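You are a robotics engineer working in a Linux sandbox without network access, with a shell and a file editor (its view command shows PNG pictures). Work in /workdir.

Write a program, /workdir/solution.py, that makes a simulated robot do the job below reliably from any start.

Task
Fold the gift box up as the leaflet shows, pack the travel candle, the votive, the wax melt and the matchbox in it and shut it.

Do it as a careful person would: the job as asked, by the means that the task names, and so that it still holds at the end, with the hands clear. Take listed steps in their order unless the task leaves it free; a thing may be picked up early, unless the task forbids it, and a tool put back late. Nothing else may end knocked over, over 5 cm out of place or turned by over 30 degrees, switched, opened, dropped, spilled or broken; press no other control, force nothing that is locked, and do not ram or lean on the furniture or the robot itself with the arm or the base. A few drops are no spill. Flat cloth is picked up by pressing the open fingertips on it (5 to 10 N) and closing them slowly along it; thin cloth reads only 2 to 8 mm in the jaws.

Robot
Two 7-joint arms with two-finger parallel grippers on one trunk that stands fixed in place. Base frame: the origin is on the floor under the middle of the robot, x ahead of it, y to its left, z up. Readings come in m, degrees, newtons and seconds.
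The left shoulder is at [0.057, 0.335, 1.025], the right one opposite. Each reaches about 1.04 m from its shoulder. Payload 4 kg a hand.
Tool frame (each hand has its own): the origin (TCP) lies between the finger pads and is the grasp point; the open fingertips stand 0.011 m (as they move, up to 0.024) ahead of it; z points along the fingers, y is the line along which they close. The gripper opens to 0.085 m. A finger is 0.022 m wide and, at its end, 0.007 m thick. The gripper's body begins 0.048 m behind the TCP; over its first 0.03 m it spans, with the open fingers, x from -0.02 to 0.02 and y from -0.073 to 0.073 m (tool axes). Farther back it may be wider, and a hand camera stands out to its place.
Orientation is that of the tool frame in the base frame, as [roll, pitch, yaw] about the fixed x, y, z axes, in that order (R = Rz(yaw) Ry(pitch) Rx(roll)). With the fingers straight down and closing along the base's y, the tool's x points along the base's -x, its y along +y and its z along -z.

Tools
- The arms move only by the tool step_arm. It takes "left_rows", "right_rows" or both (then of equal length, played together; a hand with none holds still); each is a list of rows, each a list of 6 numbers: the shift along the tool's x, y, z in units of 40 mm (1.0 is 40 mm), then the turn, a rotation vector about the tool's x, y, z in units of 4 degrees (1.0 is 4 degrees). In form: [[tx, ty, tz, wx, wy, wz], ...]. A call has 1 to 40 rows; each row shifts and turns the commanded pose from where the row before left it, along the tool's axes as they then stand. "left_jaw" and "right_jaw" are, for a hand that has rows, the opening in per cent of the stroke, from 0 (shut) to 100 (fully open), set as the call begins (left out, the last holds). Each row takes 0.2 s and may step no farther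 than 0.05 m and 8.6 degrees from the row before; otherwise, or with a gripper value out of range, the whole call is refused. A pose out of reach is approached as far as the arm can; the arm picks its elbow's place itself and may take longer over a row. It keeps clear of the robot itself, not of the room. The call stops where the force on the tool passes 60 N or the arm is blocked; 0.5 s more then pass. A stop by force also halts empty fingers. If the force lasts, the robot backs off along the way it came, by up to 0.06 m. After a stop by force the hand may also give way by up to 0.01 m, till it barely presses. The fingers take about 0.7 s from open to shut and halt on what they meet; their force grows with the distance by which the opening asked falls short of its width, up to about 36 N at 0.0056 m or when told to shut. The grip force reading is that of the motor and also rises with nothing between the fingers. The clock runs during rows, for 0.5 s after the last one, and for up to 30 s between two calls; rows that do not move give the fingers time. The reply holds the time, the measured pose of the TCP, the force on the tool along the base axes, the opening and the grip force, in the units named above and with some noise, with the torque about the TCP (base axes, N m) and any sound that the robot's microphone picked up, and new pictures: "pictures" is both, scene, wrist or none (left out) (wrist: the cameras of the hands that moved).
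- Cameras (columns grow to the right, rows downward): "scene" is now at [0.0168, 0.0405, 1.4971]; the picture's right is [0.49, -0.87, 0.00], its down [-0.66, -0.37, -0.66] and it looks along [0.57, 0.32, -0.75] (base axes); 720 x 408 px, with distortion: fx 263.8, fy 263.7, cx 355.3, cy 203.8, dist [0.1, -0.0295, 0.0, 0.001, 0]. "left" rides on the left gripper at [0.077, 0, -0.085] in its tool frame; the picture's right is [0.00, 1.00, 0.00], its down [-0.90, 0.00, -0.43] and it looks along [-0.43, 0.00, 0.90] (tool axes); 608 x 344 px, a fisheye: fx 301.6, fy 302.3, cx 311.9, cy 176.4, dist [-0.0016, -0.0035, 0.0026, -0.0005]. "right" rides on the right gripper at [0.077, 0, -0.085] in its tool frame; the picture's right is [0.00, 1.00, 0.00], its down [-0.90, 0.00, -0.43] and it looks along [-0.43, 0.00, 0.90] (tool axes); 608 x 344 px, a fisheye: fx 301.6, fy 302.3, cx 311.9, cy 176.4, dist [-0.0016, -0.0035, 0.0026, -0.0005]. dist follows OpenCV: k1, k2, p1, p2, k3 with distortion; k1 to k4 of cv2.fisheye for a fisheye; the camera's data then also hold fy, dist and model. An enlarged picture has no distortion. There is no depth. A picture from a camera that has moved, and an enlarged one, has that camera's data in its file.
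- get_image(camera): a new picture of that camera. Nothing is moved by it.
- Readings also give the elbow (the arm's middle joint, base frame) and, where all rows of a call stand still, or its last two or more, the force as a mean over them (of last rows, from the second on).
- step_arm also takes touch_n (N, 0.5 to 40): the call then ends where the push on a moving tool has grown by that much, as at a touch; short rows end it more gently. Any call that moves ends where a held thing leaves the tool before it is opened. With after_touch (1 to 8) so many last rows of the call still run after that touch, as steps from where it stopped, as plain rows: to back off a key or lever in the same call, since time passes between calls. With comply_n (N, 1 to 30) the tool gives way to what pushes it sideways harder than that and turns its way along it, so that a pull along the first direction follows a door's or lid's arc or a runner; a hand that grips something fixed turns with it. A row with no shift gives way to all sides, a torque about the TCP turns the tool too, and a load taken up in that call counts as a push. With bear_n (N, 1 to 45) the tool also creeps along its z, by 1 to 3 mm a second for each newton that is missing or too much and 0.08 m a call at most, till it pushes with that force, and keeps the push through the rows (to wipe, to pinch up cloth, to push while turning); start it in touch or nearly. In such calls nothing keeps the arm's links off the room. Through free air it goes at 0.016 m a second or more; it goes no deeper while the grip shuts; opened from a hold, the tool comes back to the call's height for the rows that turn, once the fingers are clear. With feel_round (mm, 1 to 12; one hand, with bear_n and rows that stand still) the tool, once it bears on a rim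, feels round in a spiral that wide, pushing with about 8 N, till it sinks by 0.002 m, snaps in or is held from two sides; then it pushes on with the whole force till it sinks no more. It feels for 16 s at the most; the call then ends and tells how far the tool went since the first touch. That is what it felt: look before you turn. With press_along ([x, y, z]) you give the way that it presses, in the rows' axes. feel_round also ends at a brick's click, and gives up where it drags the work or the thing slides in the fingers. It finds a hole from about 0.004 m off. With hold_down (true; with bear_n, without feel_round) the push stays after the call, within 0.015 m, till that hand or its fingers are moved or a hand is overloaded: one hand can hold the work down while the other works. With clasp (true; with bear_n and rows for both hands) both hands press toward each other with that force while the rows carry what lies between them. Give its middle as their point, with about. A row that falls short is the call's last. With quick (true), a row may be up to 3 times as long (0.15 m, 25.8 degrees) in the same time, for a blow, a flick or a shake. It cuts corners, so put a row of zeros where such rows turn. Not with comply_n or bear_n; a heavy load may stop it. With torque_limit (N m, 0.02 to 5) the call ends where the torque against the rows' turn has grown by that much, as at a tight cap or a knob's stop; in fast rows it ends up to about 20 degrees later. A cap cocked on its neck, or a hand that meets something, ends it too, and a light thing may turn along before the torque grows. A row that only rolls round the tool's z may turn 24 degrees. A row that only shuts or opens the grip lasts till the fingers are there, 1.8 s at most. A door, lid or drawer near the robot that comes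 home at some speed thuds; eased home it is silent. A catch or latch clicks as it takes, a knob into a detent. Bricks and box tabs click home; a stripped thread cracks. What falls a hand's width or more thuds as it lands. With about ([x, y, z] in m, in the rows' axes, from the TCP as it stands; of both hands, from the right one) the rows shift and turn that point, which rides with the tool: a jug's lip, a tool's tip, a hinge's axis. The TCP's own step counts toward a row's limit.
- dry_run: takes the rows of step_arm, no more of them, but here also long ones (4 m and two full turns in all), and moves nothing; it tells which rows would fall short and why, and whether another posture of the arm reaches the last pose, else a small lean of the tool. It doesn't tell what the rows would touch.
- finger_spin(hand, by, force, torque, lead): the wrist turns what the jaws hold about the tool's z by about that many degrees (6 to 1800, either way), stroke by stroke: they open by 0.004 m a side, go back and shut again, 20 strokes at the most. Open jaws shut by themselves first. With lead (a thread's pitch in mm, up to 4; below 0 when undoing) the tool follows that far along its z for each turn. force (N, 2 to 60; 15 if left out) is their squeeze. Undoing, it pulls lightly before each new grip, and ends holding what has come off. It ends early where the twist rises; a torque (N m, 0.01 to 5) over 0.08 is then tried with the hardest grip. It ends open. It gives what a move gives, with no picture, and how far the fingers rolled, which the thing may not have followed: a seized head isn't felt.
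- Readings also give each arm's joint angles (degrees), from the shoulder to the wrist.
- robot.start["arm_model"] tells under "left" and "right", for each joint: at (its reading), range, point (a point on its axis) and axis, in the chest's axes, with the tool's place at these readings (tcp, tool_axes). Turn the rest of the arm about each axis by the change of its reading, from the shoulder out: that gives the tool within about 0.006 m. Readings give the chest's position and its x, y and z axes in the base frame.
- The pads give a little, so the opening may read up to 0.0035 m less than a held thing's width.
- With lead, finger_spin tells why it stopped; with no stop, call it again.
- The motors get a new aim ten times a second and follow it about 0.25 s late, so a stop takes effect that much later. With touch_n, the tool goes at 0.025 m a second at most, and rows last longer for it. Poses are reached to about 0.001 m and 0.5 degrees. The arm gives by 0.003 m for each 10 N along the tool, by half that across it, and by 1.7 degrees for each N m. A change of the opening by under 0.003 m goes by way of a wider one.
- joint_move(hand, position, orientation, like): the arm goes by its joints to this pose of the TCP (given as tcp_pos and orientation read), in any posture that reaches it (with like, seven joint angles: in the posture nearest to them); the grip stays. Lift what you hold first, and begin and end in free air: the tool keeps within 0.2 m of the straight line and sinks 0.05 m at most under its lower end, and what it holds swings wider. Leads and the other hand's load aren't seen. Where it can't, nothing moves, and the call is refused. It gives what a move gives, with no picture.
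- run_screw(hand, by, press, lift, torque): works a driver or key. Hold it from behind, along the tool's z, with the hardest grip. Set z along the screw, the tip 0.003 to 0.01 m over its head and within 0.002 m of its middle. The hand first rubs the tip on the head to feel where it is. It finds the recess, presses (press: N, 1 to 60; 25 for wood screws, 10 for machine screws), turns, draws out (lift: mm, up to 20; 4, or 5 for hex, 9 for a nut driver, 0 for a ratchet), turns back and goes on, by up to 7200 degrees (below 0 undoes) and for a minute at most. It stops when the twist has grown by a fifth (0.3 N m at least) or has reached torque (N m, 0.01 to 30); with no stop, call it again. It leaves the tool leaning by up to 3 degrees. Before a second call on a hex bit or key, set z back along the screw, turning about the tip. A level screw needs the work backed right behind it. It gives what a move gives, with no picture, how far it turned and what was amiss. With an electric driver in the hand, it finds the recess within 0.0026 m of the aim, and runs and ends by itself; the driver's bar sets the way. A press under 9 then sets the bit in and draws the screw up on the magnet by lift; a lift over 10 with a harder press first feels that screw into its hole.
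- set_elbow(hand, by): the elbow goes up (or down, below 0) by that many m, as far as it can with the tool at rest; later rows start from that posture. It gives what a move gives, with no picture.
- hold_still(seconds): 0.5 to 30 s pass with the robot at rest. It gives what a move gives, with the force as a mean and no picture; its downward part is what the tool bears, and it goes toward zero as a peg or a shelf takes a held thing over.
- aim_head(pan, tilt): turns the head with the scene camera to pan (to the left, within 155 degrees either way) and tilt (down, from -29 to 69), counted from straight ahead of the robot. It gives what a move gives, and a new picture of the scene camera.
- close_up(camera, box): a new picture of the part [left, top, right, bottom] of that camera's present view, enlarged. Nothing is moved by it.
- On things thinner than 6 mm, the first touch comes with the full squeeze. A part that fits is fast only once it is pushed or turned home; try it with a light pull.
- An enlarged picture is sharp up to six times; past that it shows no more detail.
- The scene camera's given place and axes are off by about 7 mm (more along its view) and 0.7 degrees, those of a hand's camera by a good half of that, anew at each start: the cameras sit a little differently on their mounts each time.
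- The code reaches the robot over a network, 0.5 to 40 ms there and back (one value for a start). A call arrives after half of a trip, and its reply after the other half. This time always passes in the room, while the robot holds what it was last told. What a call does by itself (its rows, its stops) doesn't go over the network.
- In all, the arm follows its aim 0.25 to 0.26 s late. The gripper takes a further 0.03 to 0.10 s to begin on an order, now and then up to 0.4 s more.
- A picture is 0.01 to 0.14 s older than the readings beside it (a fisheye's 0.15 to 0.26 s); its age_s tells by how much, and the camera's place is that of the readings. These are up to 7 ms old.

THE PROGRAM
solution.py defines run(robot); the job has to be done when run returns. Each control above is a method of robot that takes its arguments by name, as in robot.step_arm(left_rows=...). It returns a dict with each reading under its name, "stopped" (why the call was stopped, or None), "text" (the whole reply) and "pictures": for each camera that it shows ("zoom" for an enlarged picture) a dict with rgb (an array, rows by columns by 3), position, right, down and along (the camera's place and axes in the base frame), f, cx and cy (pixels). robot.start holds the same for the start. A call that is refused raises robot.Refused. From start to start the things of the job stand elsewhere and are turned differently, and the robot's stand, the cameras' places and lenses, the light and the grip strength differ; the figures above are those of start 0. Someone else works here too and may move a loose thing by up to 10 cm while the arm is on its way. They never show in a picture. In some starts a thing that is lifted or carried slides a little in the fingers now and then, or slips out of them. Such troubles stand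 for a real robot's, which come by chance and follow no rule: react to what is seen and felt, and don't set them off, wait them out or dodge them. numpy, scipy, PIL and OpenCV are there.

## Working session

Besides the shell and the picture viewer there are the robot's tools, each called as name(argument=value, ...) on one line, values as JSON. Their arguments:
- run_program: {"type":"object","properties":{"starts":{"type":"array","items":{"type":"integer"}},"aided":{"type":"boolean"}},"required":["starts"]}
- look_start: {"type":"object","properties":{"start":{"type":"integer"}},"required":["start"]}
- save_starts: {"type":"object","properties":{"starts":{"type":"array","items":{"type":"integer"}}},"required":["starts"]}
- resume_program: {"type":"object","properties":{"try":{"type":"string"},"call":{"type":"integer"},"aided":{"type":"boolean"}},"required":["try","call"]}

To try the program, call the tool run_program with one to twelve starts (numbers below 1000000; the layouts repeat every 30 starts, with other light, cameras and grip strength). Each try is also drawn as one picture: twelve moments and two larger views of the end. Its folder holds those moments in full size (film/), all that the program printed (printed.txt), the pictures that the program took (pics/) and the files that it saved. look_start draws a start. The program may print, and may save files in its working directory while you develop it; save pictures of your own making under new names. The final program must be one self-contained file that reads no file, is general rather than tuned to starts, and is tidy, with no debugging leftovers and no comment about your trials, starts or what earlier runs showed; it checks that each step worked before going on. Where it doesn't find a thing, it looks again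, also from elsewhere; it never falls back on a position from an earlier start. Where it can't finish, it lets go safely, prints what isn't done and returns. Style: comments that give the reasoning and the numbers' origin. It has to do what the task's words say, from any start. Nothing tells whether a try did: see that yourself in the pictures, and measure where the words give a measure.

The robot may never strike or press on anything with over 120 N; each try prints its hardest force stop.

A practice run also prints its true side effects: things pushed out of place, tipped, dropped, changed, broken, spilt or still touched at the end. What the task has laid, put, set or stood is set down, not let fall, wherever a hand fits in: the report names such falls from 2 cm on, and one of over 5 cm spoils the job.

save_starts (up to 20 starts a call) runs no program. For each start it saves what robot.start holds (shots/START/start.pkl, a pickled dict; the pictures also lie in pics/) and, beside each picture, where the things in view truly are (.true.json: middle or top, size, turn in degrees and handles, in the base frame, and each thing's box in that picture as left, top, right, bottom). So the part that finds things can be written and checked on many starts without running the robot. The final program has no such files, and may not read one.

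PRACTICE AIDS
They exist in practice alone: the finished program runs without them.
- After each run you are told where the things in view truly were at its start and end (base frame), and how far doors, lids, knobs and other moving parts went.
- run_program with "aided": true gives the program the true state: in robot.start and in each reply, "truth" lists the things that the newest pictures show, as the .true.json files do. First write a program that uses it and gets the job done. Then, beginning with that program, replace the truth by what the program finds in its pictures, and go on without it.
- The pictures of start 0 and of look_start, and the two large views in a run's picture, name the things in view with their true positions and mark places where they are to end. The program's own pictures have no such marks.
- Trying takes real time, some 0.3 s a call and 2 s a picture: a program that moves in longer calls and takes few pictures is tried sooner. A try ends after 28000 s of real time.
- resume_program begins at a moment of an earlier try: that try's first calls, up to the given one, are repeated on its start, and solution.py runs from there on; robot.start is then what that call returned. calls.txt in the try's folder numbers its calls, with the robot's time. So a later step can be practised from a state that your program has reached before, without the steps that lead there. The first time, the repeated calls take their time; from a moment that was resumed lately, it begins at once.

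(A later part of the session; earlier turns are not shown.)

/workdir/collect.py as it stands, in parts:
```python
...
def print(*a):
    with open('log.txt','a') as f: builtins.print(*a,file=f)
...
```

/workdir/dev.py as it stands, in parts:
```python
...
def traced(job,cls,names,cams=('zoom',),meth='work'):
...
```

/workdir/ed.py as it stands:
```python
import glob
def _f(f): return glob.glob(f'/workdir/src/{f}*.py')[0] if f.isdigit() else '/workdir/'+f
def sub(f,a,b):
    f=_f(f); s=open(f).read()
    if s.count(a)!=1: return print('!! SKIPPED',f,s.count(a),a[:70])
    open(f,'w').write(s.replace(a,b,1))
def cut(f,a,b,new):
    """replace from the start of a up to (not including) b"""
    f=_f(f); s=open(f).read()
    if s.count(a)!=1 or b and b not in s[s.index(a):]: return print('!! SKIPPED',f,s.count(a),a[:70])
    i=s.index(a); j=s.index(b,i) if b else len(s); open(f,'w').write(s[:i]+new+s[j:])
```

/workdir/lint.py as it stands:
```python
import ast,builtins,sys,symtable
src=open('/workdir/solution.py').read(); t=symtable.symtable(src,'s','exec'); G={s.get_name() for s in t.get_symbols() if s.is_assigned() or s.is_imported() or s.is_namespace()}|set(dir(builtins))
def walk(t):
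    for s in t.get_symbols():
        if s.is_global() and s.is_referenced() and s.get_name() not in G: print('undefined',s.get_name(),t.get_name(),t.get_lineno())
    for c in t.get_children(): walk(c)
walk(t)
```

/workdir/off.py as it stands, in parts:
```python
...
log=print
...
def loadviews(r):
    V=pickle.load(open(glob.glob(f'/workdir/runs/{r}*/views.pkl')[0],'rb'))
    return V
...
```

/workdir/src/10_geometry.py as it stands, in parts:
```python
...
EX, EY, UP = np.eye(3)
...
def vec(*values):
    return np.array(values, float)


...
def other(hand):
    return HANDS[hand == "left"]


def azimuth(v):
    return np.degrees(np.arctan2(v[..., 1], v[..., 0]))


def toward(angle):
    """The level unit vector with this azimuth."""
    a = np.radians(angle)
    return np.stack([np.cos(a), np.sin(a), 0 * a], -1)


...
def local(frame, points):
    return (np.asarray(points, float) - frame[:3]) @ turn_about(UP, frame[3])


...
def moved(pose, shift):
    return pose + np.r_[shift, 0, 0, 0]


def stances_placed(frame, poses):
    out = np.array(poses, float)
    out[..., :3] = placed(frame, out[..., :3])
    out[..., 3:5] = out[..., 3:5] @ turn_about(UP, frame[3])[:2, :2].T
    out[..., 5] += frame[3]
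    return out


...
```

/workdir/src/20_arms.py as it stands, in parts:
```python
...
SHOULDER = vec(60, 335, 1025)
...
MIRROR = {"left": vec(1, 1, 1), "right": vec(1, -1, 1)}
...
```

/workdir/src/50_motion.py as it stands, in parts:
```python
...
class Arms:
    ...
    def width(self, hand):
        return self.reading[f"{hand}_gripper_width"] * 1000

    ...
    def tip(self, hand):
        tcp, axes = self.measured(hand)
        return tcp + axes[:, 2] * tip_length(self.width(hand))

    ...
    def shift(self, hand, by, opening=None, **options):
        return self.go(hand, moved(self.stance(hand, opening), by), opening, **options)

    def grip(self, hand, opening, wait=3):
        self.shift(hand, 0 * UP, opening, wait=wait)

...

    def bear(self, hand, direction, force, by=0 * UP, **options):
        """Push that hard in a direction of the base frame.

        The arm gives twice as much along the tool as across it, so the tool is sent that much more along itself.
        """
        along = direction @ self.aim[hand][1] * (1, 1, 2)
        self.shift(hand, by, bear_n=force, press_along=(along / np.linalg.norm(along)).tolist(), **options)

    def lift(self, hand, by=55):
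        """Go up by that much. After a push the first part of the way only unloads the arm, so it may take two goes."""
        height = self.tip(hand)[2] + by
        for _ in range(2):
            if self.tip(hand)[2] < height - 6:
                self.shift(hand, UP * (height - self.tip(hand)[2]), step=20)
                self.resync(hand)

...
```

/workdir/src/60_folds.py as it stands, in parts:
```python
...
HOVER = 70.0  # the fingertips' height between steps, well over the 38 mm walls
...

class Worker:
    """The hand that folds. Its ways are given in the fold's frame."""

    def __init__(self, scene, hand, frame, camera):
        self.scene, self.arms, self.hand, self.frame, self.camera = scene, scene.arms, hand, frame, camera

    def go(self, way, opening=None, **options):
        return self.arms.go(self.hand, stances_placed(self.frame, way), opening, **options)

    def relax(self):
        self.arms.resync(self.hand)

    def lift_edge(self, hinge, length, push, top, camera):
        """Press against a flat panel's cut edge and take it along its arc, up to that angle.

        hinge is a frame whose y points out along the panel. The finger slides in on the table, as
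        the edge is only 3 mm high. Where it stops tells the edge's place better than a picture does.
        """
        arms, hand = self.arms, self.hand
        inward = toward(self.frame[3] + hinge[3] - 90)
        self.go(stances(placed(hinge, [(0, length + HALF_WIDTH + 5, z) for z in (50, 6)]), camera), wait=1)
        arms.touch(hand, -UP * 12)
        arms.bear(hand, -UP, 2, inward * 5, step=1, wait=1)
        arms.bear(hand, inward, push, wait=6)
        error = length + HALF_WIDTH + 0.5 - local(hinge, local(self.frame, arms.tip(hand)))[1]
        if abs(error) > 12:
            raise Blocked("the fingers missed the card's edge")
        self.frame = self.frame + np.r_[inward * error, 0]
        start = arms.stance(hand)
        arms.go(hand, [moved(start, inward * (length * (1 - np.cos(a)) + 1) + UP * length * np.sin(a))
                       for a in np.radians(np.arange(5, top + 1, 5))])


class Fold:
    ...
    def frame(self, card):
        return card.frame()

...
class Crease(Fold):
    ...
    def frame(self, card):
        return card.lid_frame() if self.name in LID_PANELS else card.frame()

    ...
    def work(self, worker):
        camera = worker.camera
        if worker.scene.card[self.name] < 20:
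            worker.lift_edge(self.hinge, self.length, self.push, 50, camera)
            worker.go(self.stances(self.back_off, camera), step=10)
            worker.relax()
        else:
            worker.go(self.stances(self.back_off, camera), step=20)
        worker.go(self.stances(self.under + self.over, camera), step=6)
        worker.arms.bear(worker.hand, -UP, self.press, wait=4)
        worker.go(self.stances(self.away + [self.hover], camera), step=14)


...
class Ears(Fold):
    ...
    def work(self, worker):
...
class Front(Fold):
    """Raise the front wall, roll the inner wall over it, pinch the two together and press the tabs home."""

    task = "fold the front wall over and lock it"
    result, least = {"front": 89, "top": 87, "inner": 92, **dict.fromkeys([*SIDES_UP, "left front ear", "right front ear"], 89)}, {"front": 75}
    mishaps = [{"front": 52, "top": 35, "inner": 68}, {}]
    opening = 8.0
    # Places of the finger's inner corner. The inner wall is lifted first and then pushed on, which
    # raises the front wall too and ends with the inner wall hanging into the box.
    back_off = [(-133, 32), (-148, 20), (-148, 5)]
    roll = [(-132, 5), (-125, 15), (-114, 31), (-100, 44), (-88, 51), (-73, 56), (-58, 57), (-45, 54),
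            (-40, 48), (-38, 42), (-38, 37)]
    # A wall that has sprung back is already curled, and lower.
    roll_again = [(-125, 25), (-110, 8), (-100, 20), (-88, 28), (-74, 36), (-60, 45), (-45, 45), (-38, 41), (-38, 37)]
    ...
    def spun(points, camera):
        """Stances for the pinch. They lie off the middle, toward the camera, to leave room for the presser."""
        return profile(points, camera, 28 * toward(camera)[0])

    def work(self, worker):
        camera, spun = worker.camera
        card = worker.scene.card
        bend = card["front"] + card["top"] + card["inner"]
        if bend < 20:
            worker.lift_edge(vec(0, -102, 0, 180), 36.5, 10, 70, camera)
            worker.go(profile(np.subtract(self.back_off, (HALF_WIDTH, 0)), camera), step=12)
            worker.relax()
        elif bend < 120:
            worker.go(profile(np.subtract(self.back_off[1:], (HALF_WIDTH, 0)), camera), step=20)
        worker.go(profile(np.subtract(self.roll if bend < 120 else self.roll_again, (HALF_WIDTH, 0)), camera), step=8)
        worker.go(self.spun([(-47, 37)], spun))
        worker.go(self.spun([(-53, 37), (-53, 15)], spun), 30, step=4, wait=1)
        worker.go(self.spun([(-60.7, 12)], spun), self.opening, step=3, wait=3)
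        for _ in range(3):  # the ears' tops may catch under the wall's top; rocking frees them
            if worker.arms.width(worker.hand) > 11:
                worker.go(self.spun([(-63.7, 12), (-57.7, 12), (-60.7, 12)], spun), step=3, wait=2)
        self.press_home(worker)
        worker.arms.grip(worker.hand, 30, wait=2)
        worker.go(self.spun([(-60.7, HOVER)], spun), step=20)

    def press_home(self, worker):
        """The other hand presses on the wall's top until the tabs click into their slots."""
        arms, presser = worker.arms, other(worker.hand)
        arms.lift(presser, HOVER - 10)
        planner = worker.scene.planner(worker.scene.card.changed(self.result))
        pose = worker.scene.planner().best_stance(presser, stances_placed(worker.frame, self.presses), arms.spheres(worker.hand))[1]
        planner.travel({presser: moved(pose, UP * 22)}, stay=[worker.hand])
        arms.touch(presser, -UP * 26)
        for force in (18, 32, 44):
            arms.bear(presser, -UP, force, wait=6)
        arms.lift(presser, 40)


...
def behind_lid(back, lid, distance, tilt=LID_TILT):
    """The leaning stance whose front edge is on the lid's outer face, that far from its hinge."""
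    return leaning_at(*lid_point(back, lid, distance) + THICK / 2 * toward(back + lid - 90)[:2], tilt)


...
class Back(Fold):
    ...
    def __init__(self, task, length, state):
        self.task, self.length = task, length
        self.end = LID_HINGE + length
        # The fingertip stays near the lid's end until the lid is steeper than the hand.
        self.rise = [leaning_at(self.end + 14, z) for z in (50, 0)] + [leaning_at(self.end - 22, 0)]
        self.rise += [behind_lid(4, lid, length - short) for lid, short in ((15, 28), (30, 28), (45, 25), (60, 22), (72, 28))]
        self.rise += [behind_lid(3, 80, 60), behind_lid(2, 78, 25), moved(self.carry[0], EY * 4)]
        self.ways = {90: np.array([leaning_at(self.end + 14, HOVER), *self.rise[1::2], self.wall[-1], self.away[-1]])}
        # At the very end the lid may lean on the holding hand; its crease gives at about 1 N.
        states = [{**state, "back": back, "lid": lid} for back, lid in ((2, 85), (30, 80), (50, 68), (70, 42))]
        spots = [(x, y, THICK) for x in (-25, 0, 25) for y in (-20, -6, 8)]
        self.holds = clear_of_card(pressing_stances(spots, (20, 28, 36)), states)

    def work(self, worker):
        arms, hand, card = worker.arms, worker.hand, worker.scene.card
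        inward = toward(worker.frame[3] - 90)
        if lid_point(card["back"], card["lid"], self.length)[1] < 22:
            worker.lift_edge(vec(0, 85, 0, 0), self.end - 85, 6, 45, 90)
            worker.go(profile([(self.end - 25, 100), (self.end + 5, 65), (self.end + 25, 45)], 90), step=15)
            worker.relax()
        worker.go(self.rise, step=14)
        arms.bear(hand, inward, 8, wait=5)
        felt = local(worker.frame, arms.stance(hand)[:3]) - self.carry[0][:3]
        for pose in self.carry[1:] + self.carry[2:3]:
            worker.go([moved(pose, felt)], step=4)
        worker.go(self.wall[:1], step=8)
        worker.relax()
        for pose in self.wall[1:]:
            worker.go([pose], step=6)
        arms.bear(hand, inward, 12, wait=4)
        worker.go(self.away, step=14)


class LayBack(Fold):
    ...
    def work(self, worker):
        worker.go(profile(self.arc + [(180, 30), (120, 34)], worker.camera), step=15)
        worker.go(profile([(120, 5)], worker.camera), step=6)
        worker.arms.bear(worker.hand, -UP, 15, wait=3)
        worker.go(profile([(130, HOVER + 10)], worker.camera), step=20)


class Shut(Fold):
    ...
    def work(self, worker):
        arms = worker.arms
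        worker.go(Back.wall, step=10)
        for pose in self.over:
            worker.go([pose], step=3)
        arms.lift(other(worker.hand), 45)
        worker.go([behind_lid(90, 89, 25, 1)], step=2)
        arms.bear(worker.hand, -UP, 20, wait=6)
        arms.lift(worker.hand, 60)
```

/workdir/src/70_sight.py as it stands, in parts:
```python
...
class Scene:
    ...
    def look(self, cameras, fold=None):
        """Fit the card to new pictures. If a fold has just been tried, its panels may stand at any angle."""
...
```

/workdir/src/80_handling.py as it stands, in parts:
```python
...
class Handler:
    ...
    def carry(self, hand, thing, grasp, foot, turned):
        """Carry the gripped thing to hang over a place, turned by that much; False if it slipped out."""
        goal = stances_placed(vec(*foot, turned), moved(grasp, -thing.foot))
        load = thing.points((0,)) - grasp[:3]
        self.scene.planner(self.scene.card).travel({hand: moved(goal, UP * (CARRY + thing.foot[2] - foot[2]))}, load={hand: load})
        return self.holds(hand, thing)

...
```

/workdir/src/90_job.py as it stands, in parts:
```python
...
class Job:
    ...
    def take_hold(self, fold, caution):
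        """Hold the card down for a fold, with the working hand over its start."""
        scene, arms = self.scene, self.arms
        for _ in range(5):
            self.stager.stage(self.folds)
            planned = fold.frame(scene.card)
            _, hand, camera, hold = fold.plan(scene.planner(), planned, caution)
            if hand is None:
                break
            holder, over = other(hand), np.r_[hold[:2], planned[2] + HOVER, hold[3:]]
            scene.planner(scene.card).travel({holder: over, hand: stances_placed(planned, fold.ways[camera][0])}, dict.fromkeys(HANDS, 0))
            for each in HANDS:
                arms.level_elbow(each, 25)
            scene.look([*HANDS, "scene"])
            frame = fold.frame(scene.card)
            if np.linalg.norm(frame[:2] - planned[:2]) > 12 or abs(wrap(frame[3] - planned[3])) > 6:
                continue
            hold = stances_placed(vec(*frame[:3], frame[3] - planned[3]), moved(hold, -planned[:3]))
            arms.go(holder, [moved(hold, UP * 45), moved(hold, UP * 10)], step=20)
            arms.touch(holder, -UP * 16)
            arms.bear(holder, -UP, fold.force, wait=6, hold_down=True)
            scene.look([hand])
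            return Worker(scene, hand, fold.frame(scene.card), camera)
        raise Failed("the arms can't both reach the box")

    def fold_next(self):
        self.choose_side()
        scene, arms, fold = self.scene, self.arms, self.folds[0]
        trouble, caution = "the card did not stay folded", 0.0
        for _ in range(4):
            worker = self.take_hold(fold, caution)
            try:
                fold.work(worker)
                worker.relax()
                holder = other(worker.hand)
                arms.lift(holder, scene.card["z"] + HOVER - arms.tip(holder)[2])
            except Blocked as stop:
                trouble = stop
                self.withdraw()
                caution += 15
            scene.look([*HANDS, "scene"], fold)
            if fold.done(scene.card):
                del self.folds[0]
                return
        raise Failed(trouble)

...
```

View /workdir/runs/055_start60/film.png

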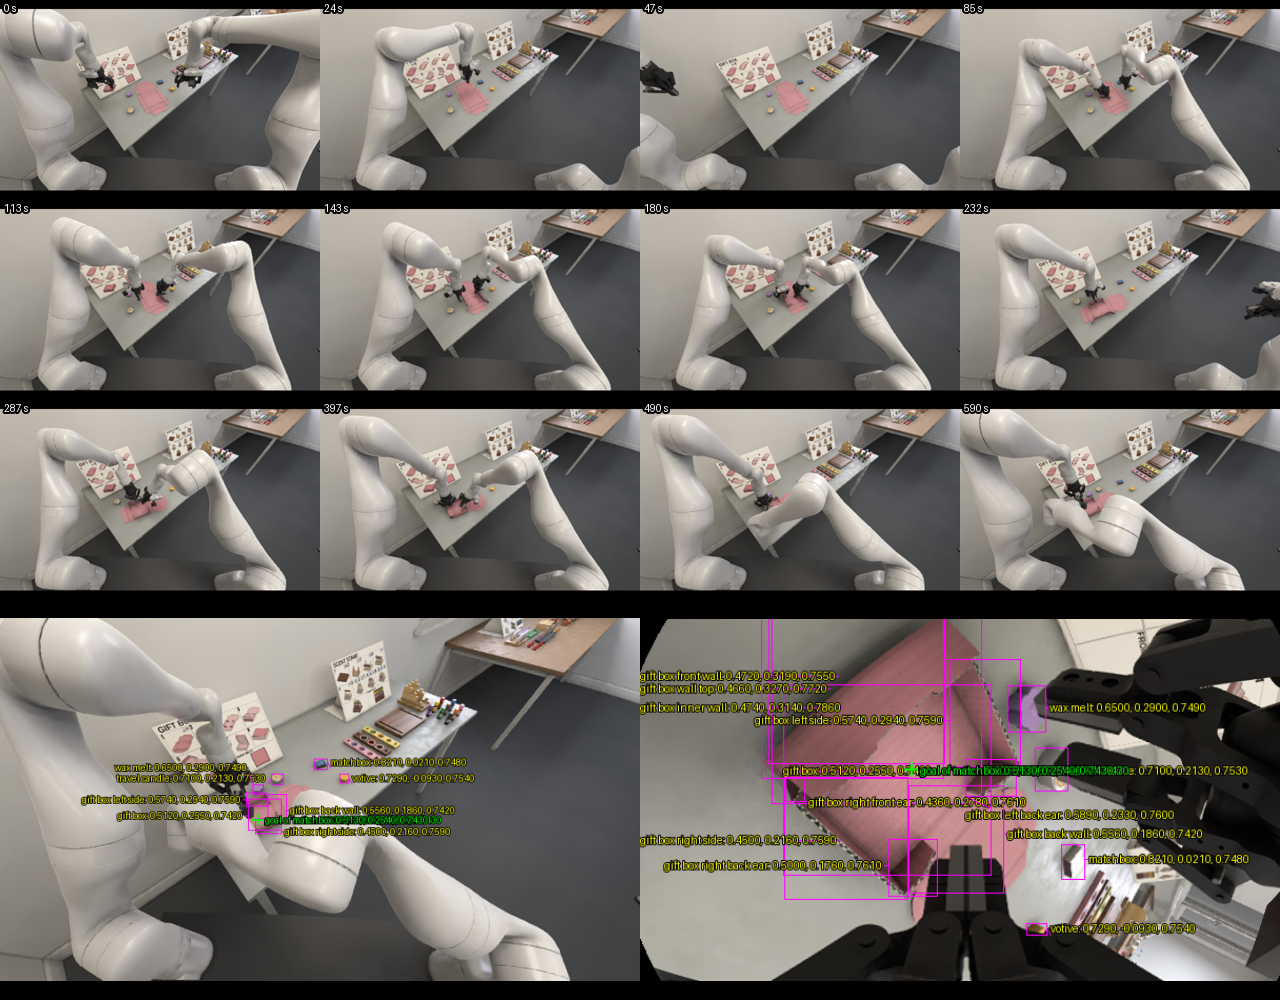

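```bash
cd /workdir && for s in 61 60 62 66; do echo == $s; sed -n '/STEP 6/,/STEP 7/p' runs/054_start$s/log.txt | grep -A11 "work:1221" | grep -v "elbow\|look" | sed 's/  */ /g;s/\[ /[/g;s/\.\([] ]\)/\1/g;s/base=0 //' | cut -d' ' -f3- | cut -c1-190 | head -24; done; sed -n '/STEP 6/,/look3 0/p' runs/055_start60/log.txt | cut -c1-200
```

```text
== 61
work:1221 L[-23.9 -48.9 40.7]F[4 1 7] R[21.1 26.1 7.1]F[1 2 29] w0,0 front=89 top=63 inner=28 LS=80 RS=80 LFE=103 RFE=100 box [-1.9 4.5] 0.0
work:1222 L[-25.2 -51.8 20.3]F[3 3 9] R[21.1 26.1 7.1]F[0 2 29] w34,0 front=88 top=54 inner=89 LS=83 RS=83 LFE=90 RFE=90 box [-1.9 4.5] 0.0
work:1223 L[-25.7 -59 19.6]F[4 3 15] R[21.1 26 7.1]F[0 2 27] w14,0 front=89 top=56 inner=107 LS=84 RS=84 LFE=89 RFE=89 box [-1.9 4.5] 0.0
press_home:1231 L[-25.8 -60.2 17.9]F[3 2 12] R[27.5 26.7 50.7]F[1 -0 0] w11,0 front=90 top=61 inner=112 LS=86 RS=86 LFE=90 RFE=90 box [-1.9 4.5] 0.0
press_home:1231 L[-26.3 -60.8 14.2]F[0 1 4] R[26.7 29.5 68.4]F[-0 -1 -0] w9,0 front=90 top=63 inner=116 LS=87 RS=87 LFE=90 RFE=90 box [-2.4 2.6] 0.0
travel:925 L[-26.1 -61.4 13.2]F[0 1 4] R[51.6 -62 61.6]F[0 1 -1] w9,0 front=90 top=63 inner=116 LS=87 RS=87 LFE=90 RFE=90 box [-2.4 2.6] 0.0
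press_home:1235 L[-26.7 -61.2 13.2]F[0 0 -0] R[49.7 -60.8 43.3]F[1 0 1] w9,0 front=90 top=63 inner=116 LS=87 RS=87 LFE=90 RFE=90 box [-1.4 2.3] 0.0
press_home:1237 L[-26.4 -60.9 12.8]F[-1 -1 0] R[50.1 -61.1 42.6]F[4 3 15] w9,0 base=-1 front=90 top=67 inner=113 LS=87 RS=87 LFE=90 RFE=90 box [-2.6 1.6] 0.0
heard: click, click
press_home:1237 L[-26.7 -61 12.7]F[-3 -2 -0] R[49.6 -61 40.5]F[7 6 29] w10,0 base=-1 front=90 top=88 inner=93 LS=88 RS=88 LFE=89 RFE=89 box [-2.6 1.6] 0.0
press_home:1237 L[-26.1 -62.2 12.8]F[-4 -2 -0] R[50.2 -61.5 39.8]F[10 7 42] w10,0 base=-2 front=90 top=93 inner=88 LS=89 RS=89 LFE=89 RFE=89 box [-2.6 1.6] -1.0
press_home:1238 L[-26.2 -61.1 13.3]F[1 -0 0] R[50.4 -60.7 52.8]F[-0 0 1] w10,0 front=89 top=93 inner=88 LS=89 RS=89 LFE=89 RFE=89 box [-2.4 2.6] 0.0
== 60
work:1221 L[-25.7 -49.7 41.1]F[5 1 12] R[11.6 32.4 3.3]F[2 3 28] w0,0 front=84 top=71 inner=20 LS=80 RS=79 LFE=108 RFE=109 box [0.2 5.2] -0.7
work:1222 L[-28.5 -57.7 17.3]F[-0 -0 6] R[11.6 32.3 3.3]F[2 3 28] w37,0 front=85 top=72 inner=14 LS=80 RS=80 LFE=103 RFE=104 box [0.2 5.2] -0.7
STOP stopped in row 5 (left hand): the held thing left the tool; the commanded pose is now the measured one
STOP stopped in row 2 (left hand): the held thing left the tool; the commanded pose is now the measured one
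work:1223 L[-28.6 -65.8 17.2]F[0 -1 12] R[11.5 32.3 3.3]F[2 3 28] w33,0 front=74 top=70 inner=16 LS=77 RS=77 LFE=85 RFE=86 box [0.2 5.2] -0.7
work:1223 L[-28.6 -65.8 17.2]F[0 -1 12] R[11.5 32.3 3.3]F[2 3 28] w33,0 front=74 top=70 inner=16 LS=77 RS=77 LFE=85 RFE=86 box [0.2 5.2] -0.7
work:1223 L[-28.6 -65.8 17.2]F[0 -1 12] R[11.5 32.3 3.3]F[2 3 28] w33,0 front=74 top=70 inner=16 LS=77 RS=77 LFE=85 RFE=86 box [0.2 5.2] -0.7
press_home:1231 L[-28.5 -65.6 16.8]F[1 -1 11] R[16.9 34.3 44 ]F[1 0 0] w34,0 front=74 top=70 inner=17 LS=78 RS=77 LFE=85 RFE=86 box [0.2 5.2] -0.7
press_home:1231 L[-28.5 -65.6 16.7]F[1 -1 10] R[16.5 34.2 61 ]F[0 -0 -0] w34,0 front=74 top=70 inner=17 LS=78 RS=77 LFE=85 RFE=86 box [0.2 5.2] -0.7
travel:925 L[-28.6 -65.9 16.3]F[2 -1 10] R[49.3 -58.9 65.1]F[0 1 1] w34,0 front=73 top=71 inner=17 LS=78 RS=77 LFE=85 RFE=86 box [0.2 5.2] -0.7
press_home:1235 L[-28.6 -65.9 16.8]F[-0 -0 1] R[50.2 -60 48.8]F[-1 -1 2] w33,0 front=73 top=72 inner=16 LS=78 RS=77 LFE=85 RFE=86 box [0.2 5.2] -0.7
--
work:1221 L[-24.7 -47.4 41.4]F[5 -2 11] R[9.9 29.7 5.1]F[1 0 27] w0,0 front=94 top=53 inner=33 LS=78 RS=78 LFE=106 RFE=106 box [-0.8 2.8] 0.2
work:1222 L[-27.2 -51.4 25.7]F[5 -1 21] R[9.9 29.7 5.1]F[1 -1 28] w36,0 front=88 top=36 inner=90 LS=78 RS=78 LFE=90 RFE=90 box [-0.8 2.8] 0.2
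work:1223 L[-27.3 -52.2 24 ]F[2 9 18] R[9.9 29.5 5.1]F[0 0 27] w36,0 front=88 top=38 inner=96 LS=80 RS=80 LFE=89 RFE=89 box [-0.8 2.8] 0.2
press_home:1231 L[-27.7 -52.3 23.5]F[4 5 19] R[16.3 34.7 45.1]F[-1 1 0] w35,0 base=-1 front=88 top=40 inner=99 LS=80 RS=80 LFE=89 RFE=89 box [-0.8 0.6] 0.2
press_home:1231 L[-27.8 -53.2 23.4]F[1 5 19] R[15.4 33.9 65.3]F[0 -0 0] w33,0 base=-1 front=88 top=43 inner=101 LS=82 RS=82 LFE=89 RFE=89 box [-0.8 0.6] 0.2
travel:925 L[-28 -60.3 14.3]F[0 -2 5] R[50.9 -54.6 63.7]F[-0 1 0] w9,0 front=90 top=63 inner=117 LS=86 RS=86 LFE=90 RFE=90 box [-0.8 0.6] 0.2
press_home:1235 L[-27.8 -61 13.6]F[0 -1 0] R[50.7 -55.7 43.3]F[1 -0 2] w9,0 front=90 top=63 inner=116 LS=87 RS=87 LFE=90 RFE=90 box [-0.3 1.4] 0.2
press_home:1237 L[-27.1 -60.9 13.4]F[-2 -0 0] R[51 -55.2 41.4]F[5 2 15] w10,0 base=-1 front=90 top=80 inner=101 LS=88 RS=88 LFE=90 RFE=90 box [-1.7 1 ] 0.2
press_home:1237 L[-26.2 -61.6 13.3]F[-3 -1 -0] R[51.4 -54.6 40.3]F[10 4 30] w10,0 base=-1 front=90 top=88 inner=93 LS=88 RS=88 LFE=90 RFE=90 box [-1.7 1 ] -0.8
press_home:1237 L[-26.2 -61.3 13.3]F[-4 -1 0] R[50.8 -55 39.9]F[14 5 42] w10,0 base=-2 front=90 top=93 inner=88 LS=89 RS=89 LFE=90 RFE=90 box [-2.2 0.1] -0.8
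press_home:1238 L[-25.7 -61.7 13.7]F[-1 -1 0] R[52.5 -55.6 52.2]F[-0 0 -0] w10,0 front=89 top=93 inner=88 LS=89 RS=89 LFE=89 RFE=89 box [-1.2 1.9] -0.8
== 62
work:1221 L[-26.3 -49.5 41.1]F[4 1 10] R[10.4 30.4 3.7]F[1 2 26] w0,0 front=86 top=64 inner=28 LS=79 RS=79 LFE=102 RFE=107 box [0.1 5.4] -0.5
work:1222 L[-28.3 -49.2 32.3]F[8 4 30] R[10.3 30.4 3.6]F[0 1 28] w34,0 front=93 top=51 inner=50 LS=82 RS=82 LFE=111 RFE=114 box [0.1 5.4] -0.5
STOP stopped in row 6 (left hand): the held thing left the tool; the commanded pose is now the measured one
work:1223 L[-27.8 -61 13.4]F[-1 6 4] R[10.6 31.1 3.4]F[2 2 30] w10,0 front=90 top=69 inner=111 LS=87 RS=87 LFE=90 RFE=90 box [-0.2 4.5] -0.5
work:1223 L[-27.8 -61 13.4]F[-1 6 4] R[10.6 31.1 3.4]F[2 2 30] w10,0 front=90 top=69 inner=111 LS=87 RS=87 LFE=90 RFE=90 box [-0.2 4.5] -0.5
press_home:1231 L[-28.6 -61 13.3]F[0 1 5] R[16 35.6 42.8]F[0 0 -0] w9,0 front=90 top=69 inner=111 LS=87 RS=87 LFE=90 RFE=90 box [-0.2 1.3] 0.5
press_home:1231 L[-28.5 -61 13.3]F[0 2 5] R[16.6 35.6 63.3]F[1 -0 -1] w9,0 front=90 top=69 inner=111 LS=87 RS=87 LFE=90 RFE=90 box [-0.2 1.3] 0.5
travel:925 L[-28.6 -61.2 13.2]F[-1 1 4] R[51.3 -54.8 66 ]F[-0 -0 1] w9,0 front=90 top=69 inner=111 LS=87 RS=87 LFE=90 RFE=90 box [-0.2 1.3] 0.5
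press_home:1235 L[-28.6 -61.4 13.2]F[-1 -0 -1] R[47.9 -54.7 42.8]F[-1 -0 1] w9,0 front=90 top=69 inner=111 LS=87 RS=87 LFE=90 RFE=90 box [-0.2 1.3] 0.5
press_home:1237 L[-28.9 -61.5 13.1]F[-1 -1 -0] R[47.6 -55.2 41.8]F[5 3 15] w9,0 base=-1 front=90 top=73 inner=107 LS=88 RS=88 LFE=90 RFE=90 box [-0.2 1.3] 0.5
heard: click, click
== 66
work:1221 L[-23.9 -45.7 41.4]F[3 -1 9] R[12.8 28.9 3.3]F[1 2 26] w0,0 front=93 top=56 inner=29 LS=79 RS=78 LFE=105 RFE=115 box [-1.8 2.1] -0.2
work:1222 L[-26 -47.5 32.3]F[6 2 29] R[12.7 28.8 3.3]F[1 2 28] w36,0 front=94 top=42 inner=57 LS=78 RS=78 LFE=109 RFE=111 box [-1.8 2.1] -0.2
work:1223 L[-26.1 -52.3 26.8]F[4 6 25] R[12.8 28.7 3.3]F[0 2 28] w37,0 front=86 top=20 inner=102 LS=78 RS=78 LFE=88 RFE=88 box [-1.8 2.1] -0.2
press_home:1231 L[-26.4 -52.7 23.5]F[2 4 19] R[18.8 33.6 42.5]F[1 -1 -0] w33,0 front=89 top=31 inner=108 LS=80 RS=80 LFE=89 RFE=89 box [-2.4 0.2] -0.2
press_home:1231 L[-26.4 -52.9 23.4]F[2 3 18] R[20.2 33.3 62.2]F[1 0 -1] w31,0 front=89 top=38 inner=108 LS=82 RS=82 LFE=89 RFE=89 box [-2.6 -0.8] -0.2
travel:925 L[-26.9 -59.9 16.3]F[-1 -4 10] R[51.4 -53.2 66.8]F[-0 -0 0] w11,0 front=91 top=57 inner=120 LS=86 RS=86 LFE=90 RFE=90 box [-2.6 -0.8] -0.2
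press_home:1235 L[-26.8 -60.2 14.6]F[-1 -0 0] R[50.1 -53.5 43.6]F[1 0 2] w10,0 front=91 top=58 inner=119 LS=86 RS=86 LFE=90 RFE=90 box [-2.4 0.2] -0.2
press_home:1237 L[-26.5 -61.5 14.4]F[-1 -1 -0] R[50 -55.4 43 ]F[5 3 15] w9,0 base=-1 front=91 top=61 inner=118 LS=87 RS=87 LFE=90 RFE=90 box [-3.3 0.5] -0.2
heard: click, click
press_home:1237 L[-25.9 -62.2 14.4]F[-3 -2 0] R[50.5 -53.8 40.6]F[9 6 29] w10,0 base=-1 front=90 top=85 inner=96 LS=88 RS=88 LFE=90 RFE=90 box [-3.3 0.5] -1.2
press_home:1237 L[-26.4 -61.5 14.2]F[-4 -3 0] R[50 -53.9 40 ]F[14 8 42] w10,0 base=-2 front=90 top=92 inner=89 LS=89 RS=89 LFE=90 RFE=90 box [-3.6 -0.5] -1.2
[164 277s] STEP 6 fold_next fold the front wall over and lock it
[168 292s]     elbow left
[169 294s]     elbow right
[172 294s]   look3 preview 0.89 at [503. 175. 210.] err [ 1.  -0.5] 0.1 LS=84 LFE=92 LBE=92 RS=79/82 RFE=87/93 RBE=97/91
[176 300s]   look1 1.00 at [503. 183. 210.] err [-0.   3.1] 0.1 LS=84 LFE=92 LBE=92 RS=79/82 RFE=87/93 RBE=97/91
[176 300s]   hold 0.8s worker left cam (-90, -180) margin 14 holder [ 8.  32.3  5.2] [   0.   -28.1 -150. ] [-3.7 -6.3 20.2]
[204 358s]   look3 0.61 at [507. 186. 207.] err [0.5 1.5] 1.5 front=68/51 top=37/57 inner=70/34 LS=86 LFE=92/87 LBE=92 RS=72/84 RFE=87 RBE=97/91
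```

```bash
cd /workdir && cat > t12.py <<'EOF'
exec(open('/workdir/off.py').read())
import re,sys
for r in sys.argv[1:]:
    L=open(glob.glob(f'/workdir/runs/{r}*/log.txt')[0]).read().split('\n'); V=loadviews(r)
    for l in L:
        m=re.match(r'\[(\d+) .*hold .*worker (\w+).*holder \[(.*?)\] \[(.*?)\] \[(.*?)\]',l)
        if not m: continue
        n=int(m[1]); holder=other(m[2]); lean=np.array(m[4].split(),float)[:2]; F=np.array(m[5].split(),float)
        a=[v for v in V if v['n']<n-2 and 'gift box' in v['fresh']][-1]; b=[v for v in V if v['n']==n][0]
        pa,pb=(vec(*v['truth']['gift box']['centre'])*1000 for v in (a,b))
        out=(pa-SHOULDER*MIRROR[holder])[:2]; R=np.linalg.norm(out); out/=R; M=np.array([out,[-out[1],out[0]]])
        print(r[-2:],holder[0],f'R={R:.0f}','lean',M@lean,'drift',M@(pb-pa)[:2],'F',M@F[:2],F[2],'gift box' in b['fresh'])
EOF
python3 t12.py 055_start60 055_start62 055_start66 054_start60 | cut -c1-120
```

```text
60 l R=603 lean [-9.  26.9] drift [ 2.7 -0.9] F [-7.3  2.3] 21.3 True
60 r R=681 lean [-11.9 -25.7] drift [3.4 1.2] F [-7.7 -2. ] 20.6 True
60 r R=686 lean [ -2.6 -19.7] drift [2.8 0.4] F [-7.5 -1.8] 20.6 True
60 l R=469 lean [ 9.8 26.3] drift [0. 0.] F [-5.4  2.9] 23.2 True
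60 r R=675 lean [-21.2 -18.4] drift [5.7 1. ] F [-7.2 -1.3] 20.2 True
60 r R=685 lean [-21.9 -17.6] drift [ 5.6 -0.4] F [-7.3 -1. ] 20.4 True
60 r R=701 lean [-21.8 -18.1] drift [7.2 0.7] F [-6.6 -1.1] 19.5 True
60 r R=728 lean [-27.9 -22.9] drift [6.6 1.4] F [-7.  -1.7] 19.2 True
62 l R=635 lean [-17.7  21.9] drift [ 4.1 -0.9] F [-7.8  1.5] 21.3 True
62 r R=632 lean [-25.5 -25.5] drift [4.1 1. ] F [-7.6 -1.8] 20.7 True
62 r R=639 lean [  4.8 -19.4] drift [1.4 0.3] F [-7.3 -3.2] 21.5 True
62 l R=478 lean [ 6.  27.5] drift [0. 0.] F [-6.7  4.5] 22.9 True
62 r R=656 lean [-18.8 -20.8] drift [3.6 0.6] F [-7.5 -1.7] 21.0 True
62 r R=664 lean [-18.6 -21. ] drift [2.9 1.3] F [-7.4 -2.1] 20.6 True
62 r R=676 lean [-18.9 -20.7] drift [5.  0.4] F [-7.4 -1.4] 20.6 True
62 r R=697 lean [-24.6 -13.2] drift [7.1 1. ] F [-7.2 -1.3] 19.5 True
66 r R=745 lean [-25.8 -25.2] drift [6.4 0.2] F [-7.  -1.2] 19.1 True
66 r R=750 lean [-22.7  16.3] drift [ 6.3 -1.2] F [-7.3  0.9] 19.2 True
66 r R=757 lean [-15.2 -32.6] drift [5.8 1. ] F [-6.6 -2.1] 18.6 True
66 r R=692 lean [-18.1  21.1] drift [ 4.3 -1.4] F [-7.6  1.5] 20.5 True
66 r R=697 lean [-23.9 -14.7] drift [5.7 0.1] F [-7.4 -0.9] 20.0 True
66 l R=542 lean [11.4 16.5] drift [0. 0.] F [-7.   2.5] 23.3 True
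66 l R=542 lean [11.2 16.1] drift [0. 0.] F [-6.   1.9] 23.1 True
66 l R=542 lean [11.3 16.1] drift [0.9 0.3] F [-6.3  2.6] 23.0 True
66 l R=542 lean [11.2 16.8] drift [0. 0.] F [-6.9  2.5] 23.1 True
60 l R=603 lean [-17.3  22. ] drift [ 1.3 -0.5] F [-3.7 -0.9] 21.3 True
60 r R=680 lean [-20.6 -19.4] drift [1.4 0.2] F [-3.6  0.7] 20.2 True
60 r R=678 lean [ -2.6 -19.7] drift [ 2.2 -0.4] F [-4.4  0. ] 20.4 True
60 l R=471 lean [ 9.4 26.1] drift [0. 0.] F [-3.2  0. ] 22.4 True
60 l R=470 lean [ 9.4 26.4] drift [0. 0.] F [-3.1  0.4] 22.5 True
60 r R=676 lean [-13.5 -24.4] drift [0. 0.] F [-3.5 -0.7] 20.5 True
60 r R=669 lean [-21.1 -18. ] drift [0.7 0.7] F [-3.5 -0.1] 20.6 True
60 l R=487 lean [-12.8  15.7] drift [0. 0.] F [-3.1 -0.3] 22.6 True
60 l R=486 lean [-12.5  16. ] drift [0. 0.] F [-2.9 -1. ] 22.7 True
60 l R=485 lean [-12.5  15.5] drift [0. 0.] F [-3.2 -0.4] 22.4 True
60 l R=483 lean [-12.8  15.6] drift [0. 0.] F [-2.6 -0.4] 22.7 True
```

```bash
cd /workdir && cat > e6.py <<'EOF'
from ed import *
cut('50','    def bear(','    def lift(','''    def bear(self, hand, direction, force, by=0 * UP, **options):
        """Push that hard in a direction of the base frame."""
        along = (direction @ self.aim[hand][1]).tolist()
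        self.shift(hand, by, bear_n=force, press_along=along, **options)

    def press(self, hand, force, **options):
        """Push straight down. A loaded arm swings out from its shoulder, so the tool is sent inward too."""
        along = 0.45 * toward(azimuth(SHOULDER * MIRROR[hand] - self.tip(hand))) - UP
        self.bear(hand, along / np.linalg.norm(along), force / np.linalg.norm(along), **options)

''')
sub('90','arms.bear(holder, -UP, fold.force,','arms.press(holder, fold.force,')
sub('60','worker.arms.bear(worker.hand, -UP, self.press,','worker.arms.press(worker.hand, self.press,')
sub('60','arms.bear(presser, -UP, force,','arms.press(presser, force,')
sub('60','worker.arms.bear(worker.hand, -UP, 15,','worker.arms.press(worker.hand, 15,')
sub('60','arms.bear(worker.hand, -UP, 20, wait=6)','arms.press(worker.hand, 20, wait=6)')
sub('60','''(60, 22), (72, 28))]
        self.rise += [behind_lid(3, 80, 60), behind_lid(2, 78, 25), moved(self.carry[0], EY * 4)]''','''(60, 22), (75, 25))]
        # On the way down the lid is kept upright, or its end catches under the hand's body.
        self.rise += [behind_lid(3, 89, 80), behind_lid(2, 90, 22), behind_lid(2, 84, 12), moved(self.carry[0], EY * 2)]''')
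EOF
python3 e6.py; cat > x2.py <<'EOF'
def EXPERIMENT(job):
    traced(job,Front,['base','front','top','inner','left side','right side','left front ear','right front ear'],('zoom',))
    fold=job.folds[0]; w=job.take_hold(fold,0); fold.work(w)
EOF
./B exp=x2.py from=055_start60:6
```

```text
055_start60 call 164
```

resume_program(try="055_start60", call=164, aided=true)

```text
start 60: the program ran to its end; ended at 365 s after 62 calls; force stops 0; side effects: none; picture: runs/056_start60/film.png
truly, at the start (base frame, m): gift box middle [0.604, 0.075, 0.741], turned -58.0 degrees; travel candle middle [0.481, 0.241, 0.753], turned 29.0 degrees; gift box inside top [0.606, 0.075, 0.743], turned -58.0 degrees; votive middle [0.729, -0.093, 0.754], turned 173.0 degrees; wax melt middle [0.65, 0.29, 0.749], turned 33.0 degrees; matchbox middle [0.821, 0.021, 0.748], turned 115.0 degrees; gift box right front ear middle [0.582, -0.044, 0.741], turned to 0.0 degrees (shut 90.0, open 0.0); gift box inner wall middle [0.5, 0.009, 0.741], turned to 0.0 degrees (shut 90.0, open 0.0); gift box wall top middle [0.517, 0.02, 0.741], turned to 0.0 degrees (shut 90.0, open 0.0); gift box front wall middle [0.535, 0.031, 0.741], turned to -0.0 degrees (shut 90.0, open 0.0); gift box left back ear middle [0.626, 0.193, 0.741], turned to 0.0 degrees (shut 90.0, open 0.0); gift box right side middle [0.651, -0.001, 0.741], turned to 0.0 degrees (shut 90.0, open 0.0); gift box left side middle [0.557, 0.15, 0.741], turned to 0.0 degrees (shut 90.0, open 0.0); leaflet middle [0.802, 0.427, 0.873], turned -47.0 degrees; gift box left lid wing middle [0.698, 0.227, 0.741], turned to 0.0 degrees (shut 90.0, open 0.0); gift box left front ear middle [0.488, 0.106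, 0.741], turned to 0.0 degrees (shut 90.0, open 0.0)
truly, at the end (base frame, m): gift box middle [0.503, 0.174, 0.742], turned -151.0 degrees; travel candle middle [0.561, 0.365, 0.753], turned 29.0 degrees; gift box inside top [0.504, 0.173, 0.743], turned -151.0 degrees; votive middle [0.729, -0.093, 0.754], turned 173.0 degrees; wax melt middle [0.65, 0.29, 0.749], turned 33.0 degrees; matchbox middle [0.821, 0.021, 0.748], turned 115.0 degrees; gift box inner wall middle [0.469, 0.236, 0.786], turned to 33.5 degrees (shut 90.0, open 0.0); gift box wall top middle [0.461, 0.248, 0.772], turned to 56.8 degrees (shut 90.0, open 0.0); gift box right front ear middle [0.428, 0.203, 0.761], turned to 87.2 degrees (shut 90.0, open 0.0); gift box left front ear middle [0.518, 0.253, 0.761], turned to 87.5 degrees (shut 90.0, open 0.0); gift box front wall middle [0.466, 0.24, 0.755], turned to 51.3 degrees (shut 90.0, open 0.0); gift box right side middle [0.439, 0.138, 0.759], turned to 84.4 degrees (shut 90.0, open 0.0); gift box left side middle [0.567, 0.21, 0.759], turned to 85.1 degrees (shut 90.0, open 0.0); gift box right back ear middle [0.487, 0.096, 0.761], turned to 90.8 degrees (shut 90.0, open 0.0); gift box left back ear middle [0.579, 0.149, 0.76], turned to 93.4 degrees (shut 90.0, open 0.0); gift box back wall middle [0.543, 0.103, 0.742], turned to -0.0 degrees (shut 90.0, open 0.0)
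truly, parts that move: gift box right front ear turns from 90 (shut) to 0 (open) degrees: 0 at the start, -78.9 to 172 on the way, 87.2 at the end; gift box inner wall turns from 90 (shut) to 0 (open) degrees: 0 at the start, 0 to 59.7 on the way, 33.5 at the end; gift box wall top turns from 90 (shut) to 0 (open) degrees: 0 at the start, 0 to 98.7 on the way, 56.8 at the end; gift box front wall turns from 90 (shut) to 0 (open) degrees: -0 at the start, -0.1 to 91 on the way, 51.3 at the end; gift box left back ear turns from 90 (shut) to 0 (open) degrees: 0 at the start, -78.9 to 172 on the way, 93.4 at the end; gift box right side turns from 90 (shut) to 0 (open) degrees: 0 at the start, 0 to 161.4 on the way, 84.4 at the end; gift box left side turns from 90 (shut) to 0 (open) degrees: 0 at the start, 0 to 161.7 on the way, 85.1 at the end; gift box left lid wing turns from 90 (shut) to 0 (open) degrees: 0 at the start, 0 to 0 on the way, 0 at the end
```

```bash
cd /workdir; ./L 60 0 v | cut -d' ' -f3- | cut -c1-190
```

```text
/workdir/runs/056_start60
elbow right
elbow left
elbow right
look3 preview 0.90 at [503 175 210] err [1 -0.4] 0.1 LS=84 LFE=92 LBE=92 RS=80/82 RFE=87/93 RBE=97/91
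look1 1.00 at [501 179 210] err [-0.1 3] -0.1 LS=84 LFE=92 LBE=92 RS=80 RFE=87/93 RBE=97/91
hold 0.8s worker left cam (-90, -180 margin 14 holder [9 32.3 5.5] [0.1 -27.9 -149.7] [2.2 2.8 17.7]
lift_edge:1026 L[0.4 -159.4 6]F[-1 -0 0] R[8.7 28.5 5.4]F[-4 -2 25] w0,0 base=0 front=0 top=-0 inner=-0 LS=85 RS=82 LFE=91 RFE=93 box [0.4 3.9] -0.1
lift_edge:1027 L[0.9 -158.1 -0.3]F[-1 -0 1] R[8.7 28.5 5.4]F[-6 -1 26] w0,0 base=0 front=0 top=-0 inner=-0 LS=85 RS=82 LFE=91 RFE=93 box [0.4 3.9] -0.1
lift_edge:1028 L[0.3 -154.2 -0.3]F[1 -2 2] R[8.8 28.5 5.4]F[-5 -2 24] w0,0 base=0 front=0 top=-0 inner=-0 LS=85 RS=82 LFE=91 RFE=93 box [0.4 3.9] -0.1
lift_edge:1029 L[0.2 -150 -0.4]F[-1 -7 4] R[9.4 29.2 5.6]F[-4 -1 25] w0,0 base=0 front=0 top=-0 inner=-0 LS=85 RS=82 LFE=91 RFE=93 box [0.4 3.9] -0.1
lift_edge:1035 L[-0.3 -126.5 35.1]F[1 -7 6] R[9.4 28.9 5.3]F[-1 3 26] w0,0 base=0 front=-0 top=53 inner=17 LS=85 RS=82 LFE=91 RFE=93 box [1.1 7] -0.1
work:1226 L[-0.1 -157.6 4.6]F[-0 -1 0] R[9.5 28.9 5.3]F[-1 1 27] w0,0 base=0 front=1 top=24 inner=5 LS=85 RS=82 LFE=91 RFE=93 box [1.1 7] -0.1
work:1230 L[-3 -48 39.3]F[0 1 6] R[8.6 29.3 5.3]F[-2 2 27] w0,0 base=0 front=90 top=74 inner=14 LS=87 RS=85 LFE=94 RFE=99 box [1.9 6.5] -0.1
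work:1231 L[-28.9 -47.6 38.9]F[2 0 4] R[8.6 29.3 5.3]F[-1 2 26] w0,0 base=0 front=90 top=79 inner=11 LS=87 RS=86 LFE=94 RFE=99 box [1.9 6.5] -0.1
work:1232 L[-30.6 -51.8 19.2]F[2 2 7] R[8.6 29.3 5.3]F[-2 1 26] w32,0 base=0 front=91 top=99 inner=38 LS=91 RS=91 LFE=94 RFE=94 box [1.9 6.5] -0.1
work:1233 L[-31.2 -57.1 17.8]F[0 5 9] R[8.6 29.1 5.3]F[-2 2 26] w17,0 base=0 front=88 top=98 inner=57 LS=91 RS=91 LFE=89 RFE=89 box [1.9 6.5] -0.1
work:1236 L[-31.2 -57.2 17.8]F[1 4 9] R[8.6 29 5.3]F[-2 2 26] w17,0 base=0 front=88 top=98 inner=58 LS=91 RS=91 LFE=89 RFE=89 box [1.9 6.5] -0.1
work:1236 L[-31.2 -57.3 17.8]F[2 4 11] R[8.7 29 5.3]F[-2 2 25] w17,0 base=0 front=88 top=98 inner=58 LS=91 RS=91 LFE=89 RFE=89 box [1.9 6.5] -0.1
work:1236 L[-31.2 -57.4 17.8]F[2 2 10] R[8.6 28.9 5.3]F[-2 2 26] w17,0 base=0 front=88 top=97 inner=58 LS=91 RS=91 LFE=89 RFE=89 box [1.9 6.5] -0.1
press_home:1244 L[-31.3 -57.5 17.8]F[3 2 10] R[16.3 29.3 44.3]F[-1 0 -0] w17,0 base=0 front=88 top=97 inner=58 LS=91 RS=91 LFE=89 RFE=89 box [1.9 6.5] -0.1
press_home:1244 L[-30.4 -58.1 17.8]F[3 3 11] R[14.8 30.1 64.9]F[0 0 1] w17,0 base=0 front=88 top=97 inner=58 LS=91 RS=91 LFE=89 RFE=89 box [1.9 6.5] -1.1
travel:930 L[-30.3 -57.5 18]F[2 1 9] R[50.9 -55 64.2]F[1 -0 -0] w17,0 base=0 front=88 top=97 inner=59 LS=91 RS=91 LFE=89 RFE=89 box [1.4 5.6] -1.1
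press_home:1248 L[-30.2 -57.1 18]F[1 -1 0] R[50.4 -54.6 40.3]F[1 1 1] w17,0 base=0 front=88 top=97 inner=59 LS=91 RS=91 LFE=89 RFE=89 box [1.4 5.6] -1.1
press:773 L[-30.3 -57.2 18]F[-0 0 -0] R[50.4 -54.6 40]F[-2 -1 13] w17,0 base=0 front=88 top=97 inner=59 LS=91 RS=91 LFE=89 RFE=89 box [1.4 5.6] -1.1
press:773 L[-30.3 -57.3 18]F[-1 0 -0] R[50.6 -54.6 39.9]F[-4 -2 27] w17,0 base=0 front=88 top=97 inner=59 LS=91 RS=91 LFE=89 RFE=89 box [1.4 5.6] -1.1
press:773 L[-30.3 -57.3 18]F[-1 0 -1] R[50.7 -54.8 40]F[-6 -2 38] w17,0 base=0 front=88 top=97 inner=59 LS=91 RS=91 LFE=89 RFE=89 box [1.4 5.6] -1.1
press_home:1251 L[-30.4 -57.3 18.4]F[-1 -0 1] R[63.9 -49.2 48.5]F[-1 0 -0] w17,0 base=0 front=88 top=96 inner=60 LS=91 RS=90 LFE=89 RFE=89 box [0.6 6.1] -0.1
press_home:1251 L[-30.4 -57.3 18.4]F[-0 0 1] R[63.8 -50.1 77.4]F[0 1 -1] w17,0 base=0 front=88 top=96 inner=60 LS=91 RS=90 LFE=89 RFE=89 box [0.6 6.1] -0.1
work:1238 L[-30.7 -55.6 18.9]F[0 1 2] R[63.4 -48.8 77.3]F[-0 -0 0] w30,0 base=0 front=87 top=92 inner=46 LS=90 RS=89 LFE=89 RFE=89 box [0.9 4.7] -0.1
work:1239 L[-28.1 -58.4 74.6]F[0 0 1] R[64.1 -47.7 77.3]F[0 -1 -0] w30,0 base=0 front=51 top=57 inner=34 LS=85 RS=84 LFE=88 RFE=87 box [0.9 4.7] -1.1
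```

```bash
cd /workdir && cat > e7.py <<'EOF'
from ed import *
sub('50','along = 0.45 * toward','along = 0.34 * toward')
cut('60','class Worker:','    def relax(','''class Worker:
    """The hand that folds. Its ways are given in the fold's frame, which gives way together with the holding hand."""

    def __init__(self, scene, hand, frame, camera):
        self.scene, self.arms, self.hand, self.camera = scene, scene.arms, hand, camera
        self.holder = other(hand)
        self.origin, self.anchor = frame, self.arms.tip(self.holder)

    def frame(self):
        if self.anchor is None:
            return self.origin
        return self.origin + np.r_[(self.arms.tip(self.holder) - self.anchor)[:2], 0, 0]

    def go(self, way, opening=None, **options):
        return self.arms.go(self.hand, stances_placed(self.frame(), way), opening, **options)

    def release(self):
        """Take the holding hand off the card."""
        if self.anchor is not None:
            self.origin, self.anchor = self.frame(), None
        self.arms.lift(self.holder, self.origin[2] + HOVER - self.arms.tip(self.holder)[2])

''')
sub('60','inward = toward(self.frame[3] + hinge[3] - 90)','inward = toward(self.frame()[3] + hinge[3] - 90)')
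sub('60','local(self.frame, arms.tip(hand))','local(self.frame(), arms.tip(hand))')
sub('60','self.frame = self.frame + np.r_[inward * error, 0]','self.origin = self.origin + np.r_[inward * error, 0]')
sub('60','''        arms, presser = worker.arms, other(worker.hand)
        arms.lift(presser, HOVER - 10)
''','''        arms, presser = worker.arms, worker.holder
        worker.release()
''')
sub('60','stances_placed(worker.frame, self.presses)','stances_placed(worker.frame(), self.presses)')
sub('60','inward = toward(worker.frame[3] - 90)','inward = toward(worker.frame()[3] - 90)')
sub('60','felt = local(worker.frame, arms','felt = local(worker.frame(), arms')
sub('60','arms.lift(other(worker.hand), 45)','worker.release()')
sub('90','''                holder = other(worker.hand)
                arms.lift(holder, scene.card["z"] + HOVER - arms.tip(holder)[2])
''','''                worker.release()
''')
sub('90','''        scene, arms, fold = self.scene, self.arms, self.folds[0]''','''        scene, fold = self.scene, self.folds[0]''')
sub('90','''            scene.look([hand])
            return Worker(scene, hand, fold.frame(scene.card), camera)
''','''            # One camera alone may err by 5 mm, so its view counts only if it shows more than that.
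            before = scene.card
            scene.look([hand])
            if np.linalg.norm(scene.card.frame()[:2] - before.frame()[:2]) < 10:
                scene.card = before
            return Worker(scene, hand, fold.frame(scene.card), camera)
''')
sub('60','''mishaps = [{"front": 52, "top": 35, "inner": 68}, {}]''','''mishaps = [{"front": 52, "top": 35, "inner": 68}, {"front": 52, "top": 56, "inner": 36}, {"front": 45, "top": 36, "inner": 8}, {}]''')
cut('60','        worker.go(self.spun([(-53, 37), (-53, 15)]','        worker.arms.grip(worker.hand, 30','''        # The inner finger goes down past the inner wall's edge. Pinched higher up, the tabs jam on the floor.
        worker.go(self.spun([(-53, 37)], spun), 30, step=4)
        worker.go(self.spun([(-53, 26)], spun), step=4)
        worker.go(self.spun([(-52, 15)], spun), step=4)
        worker.go(self.spun([(-52, 6)], spun), step=4, wait=1)
        worker.go(self.spun([(-60.7, 7)], spun), self.opening, step=3, wait=5)
        if worker.arms.width(worker.hand) < 13:
            self.press_home(worker)
''')
EOF
python3 e7.py; ./B exp=x2.py from=055_start60:6; python3 lint.py
```

```text
055_start60 call 164
```

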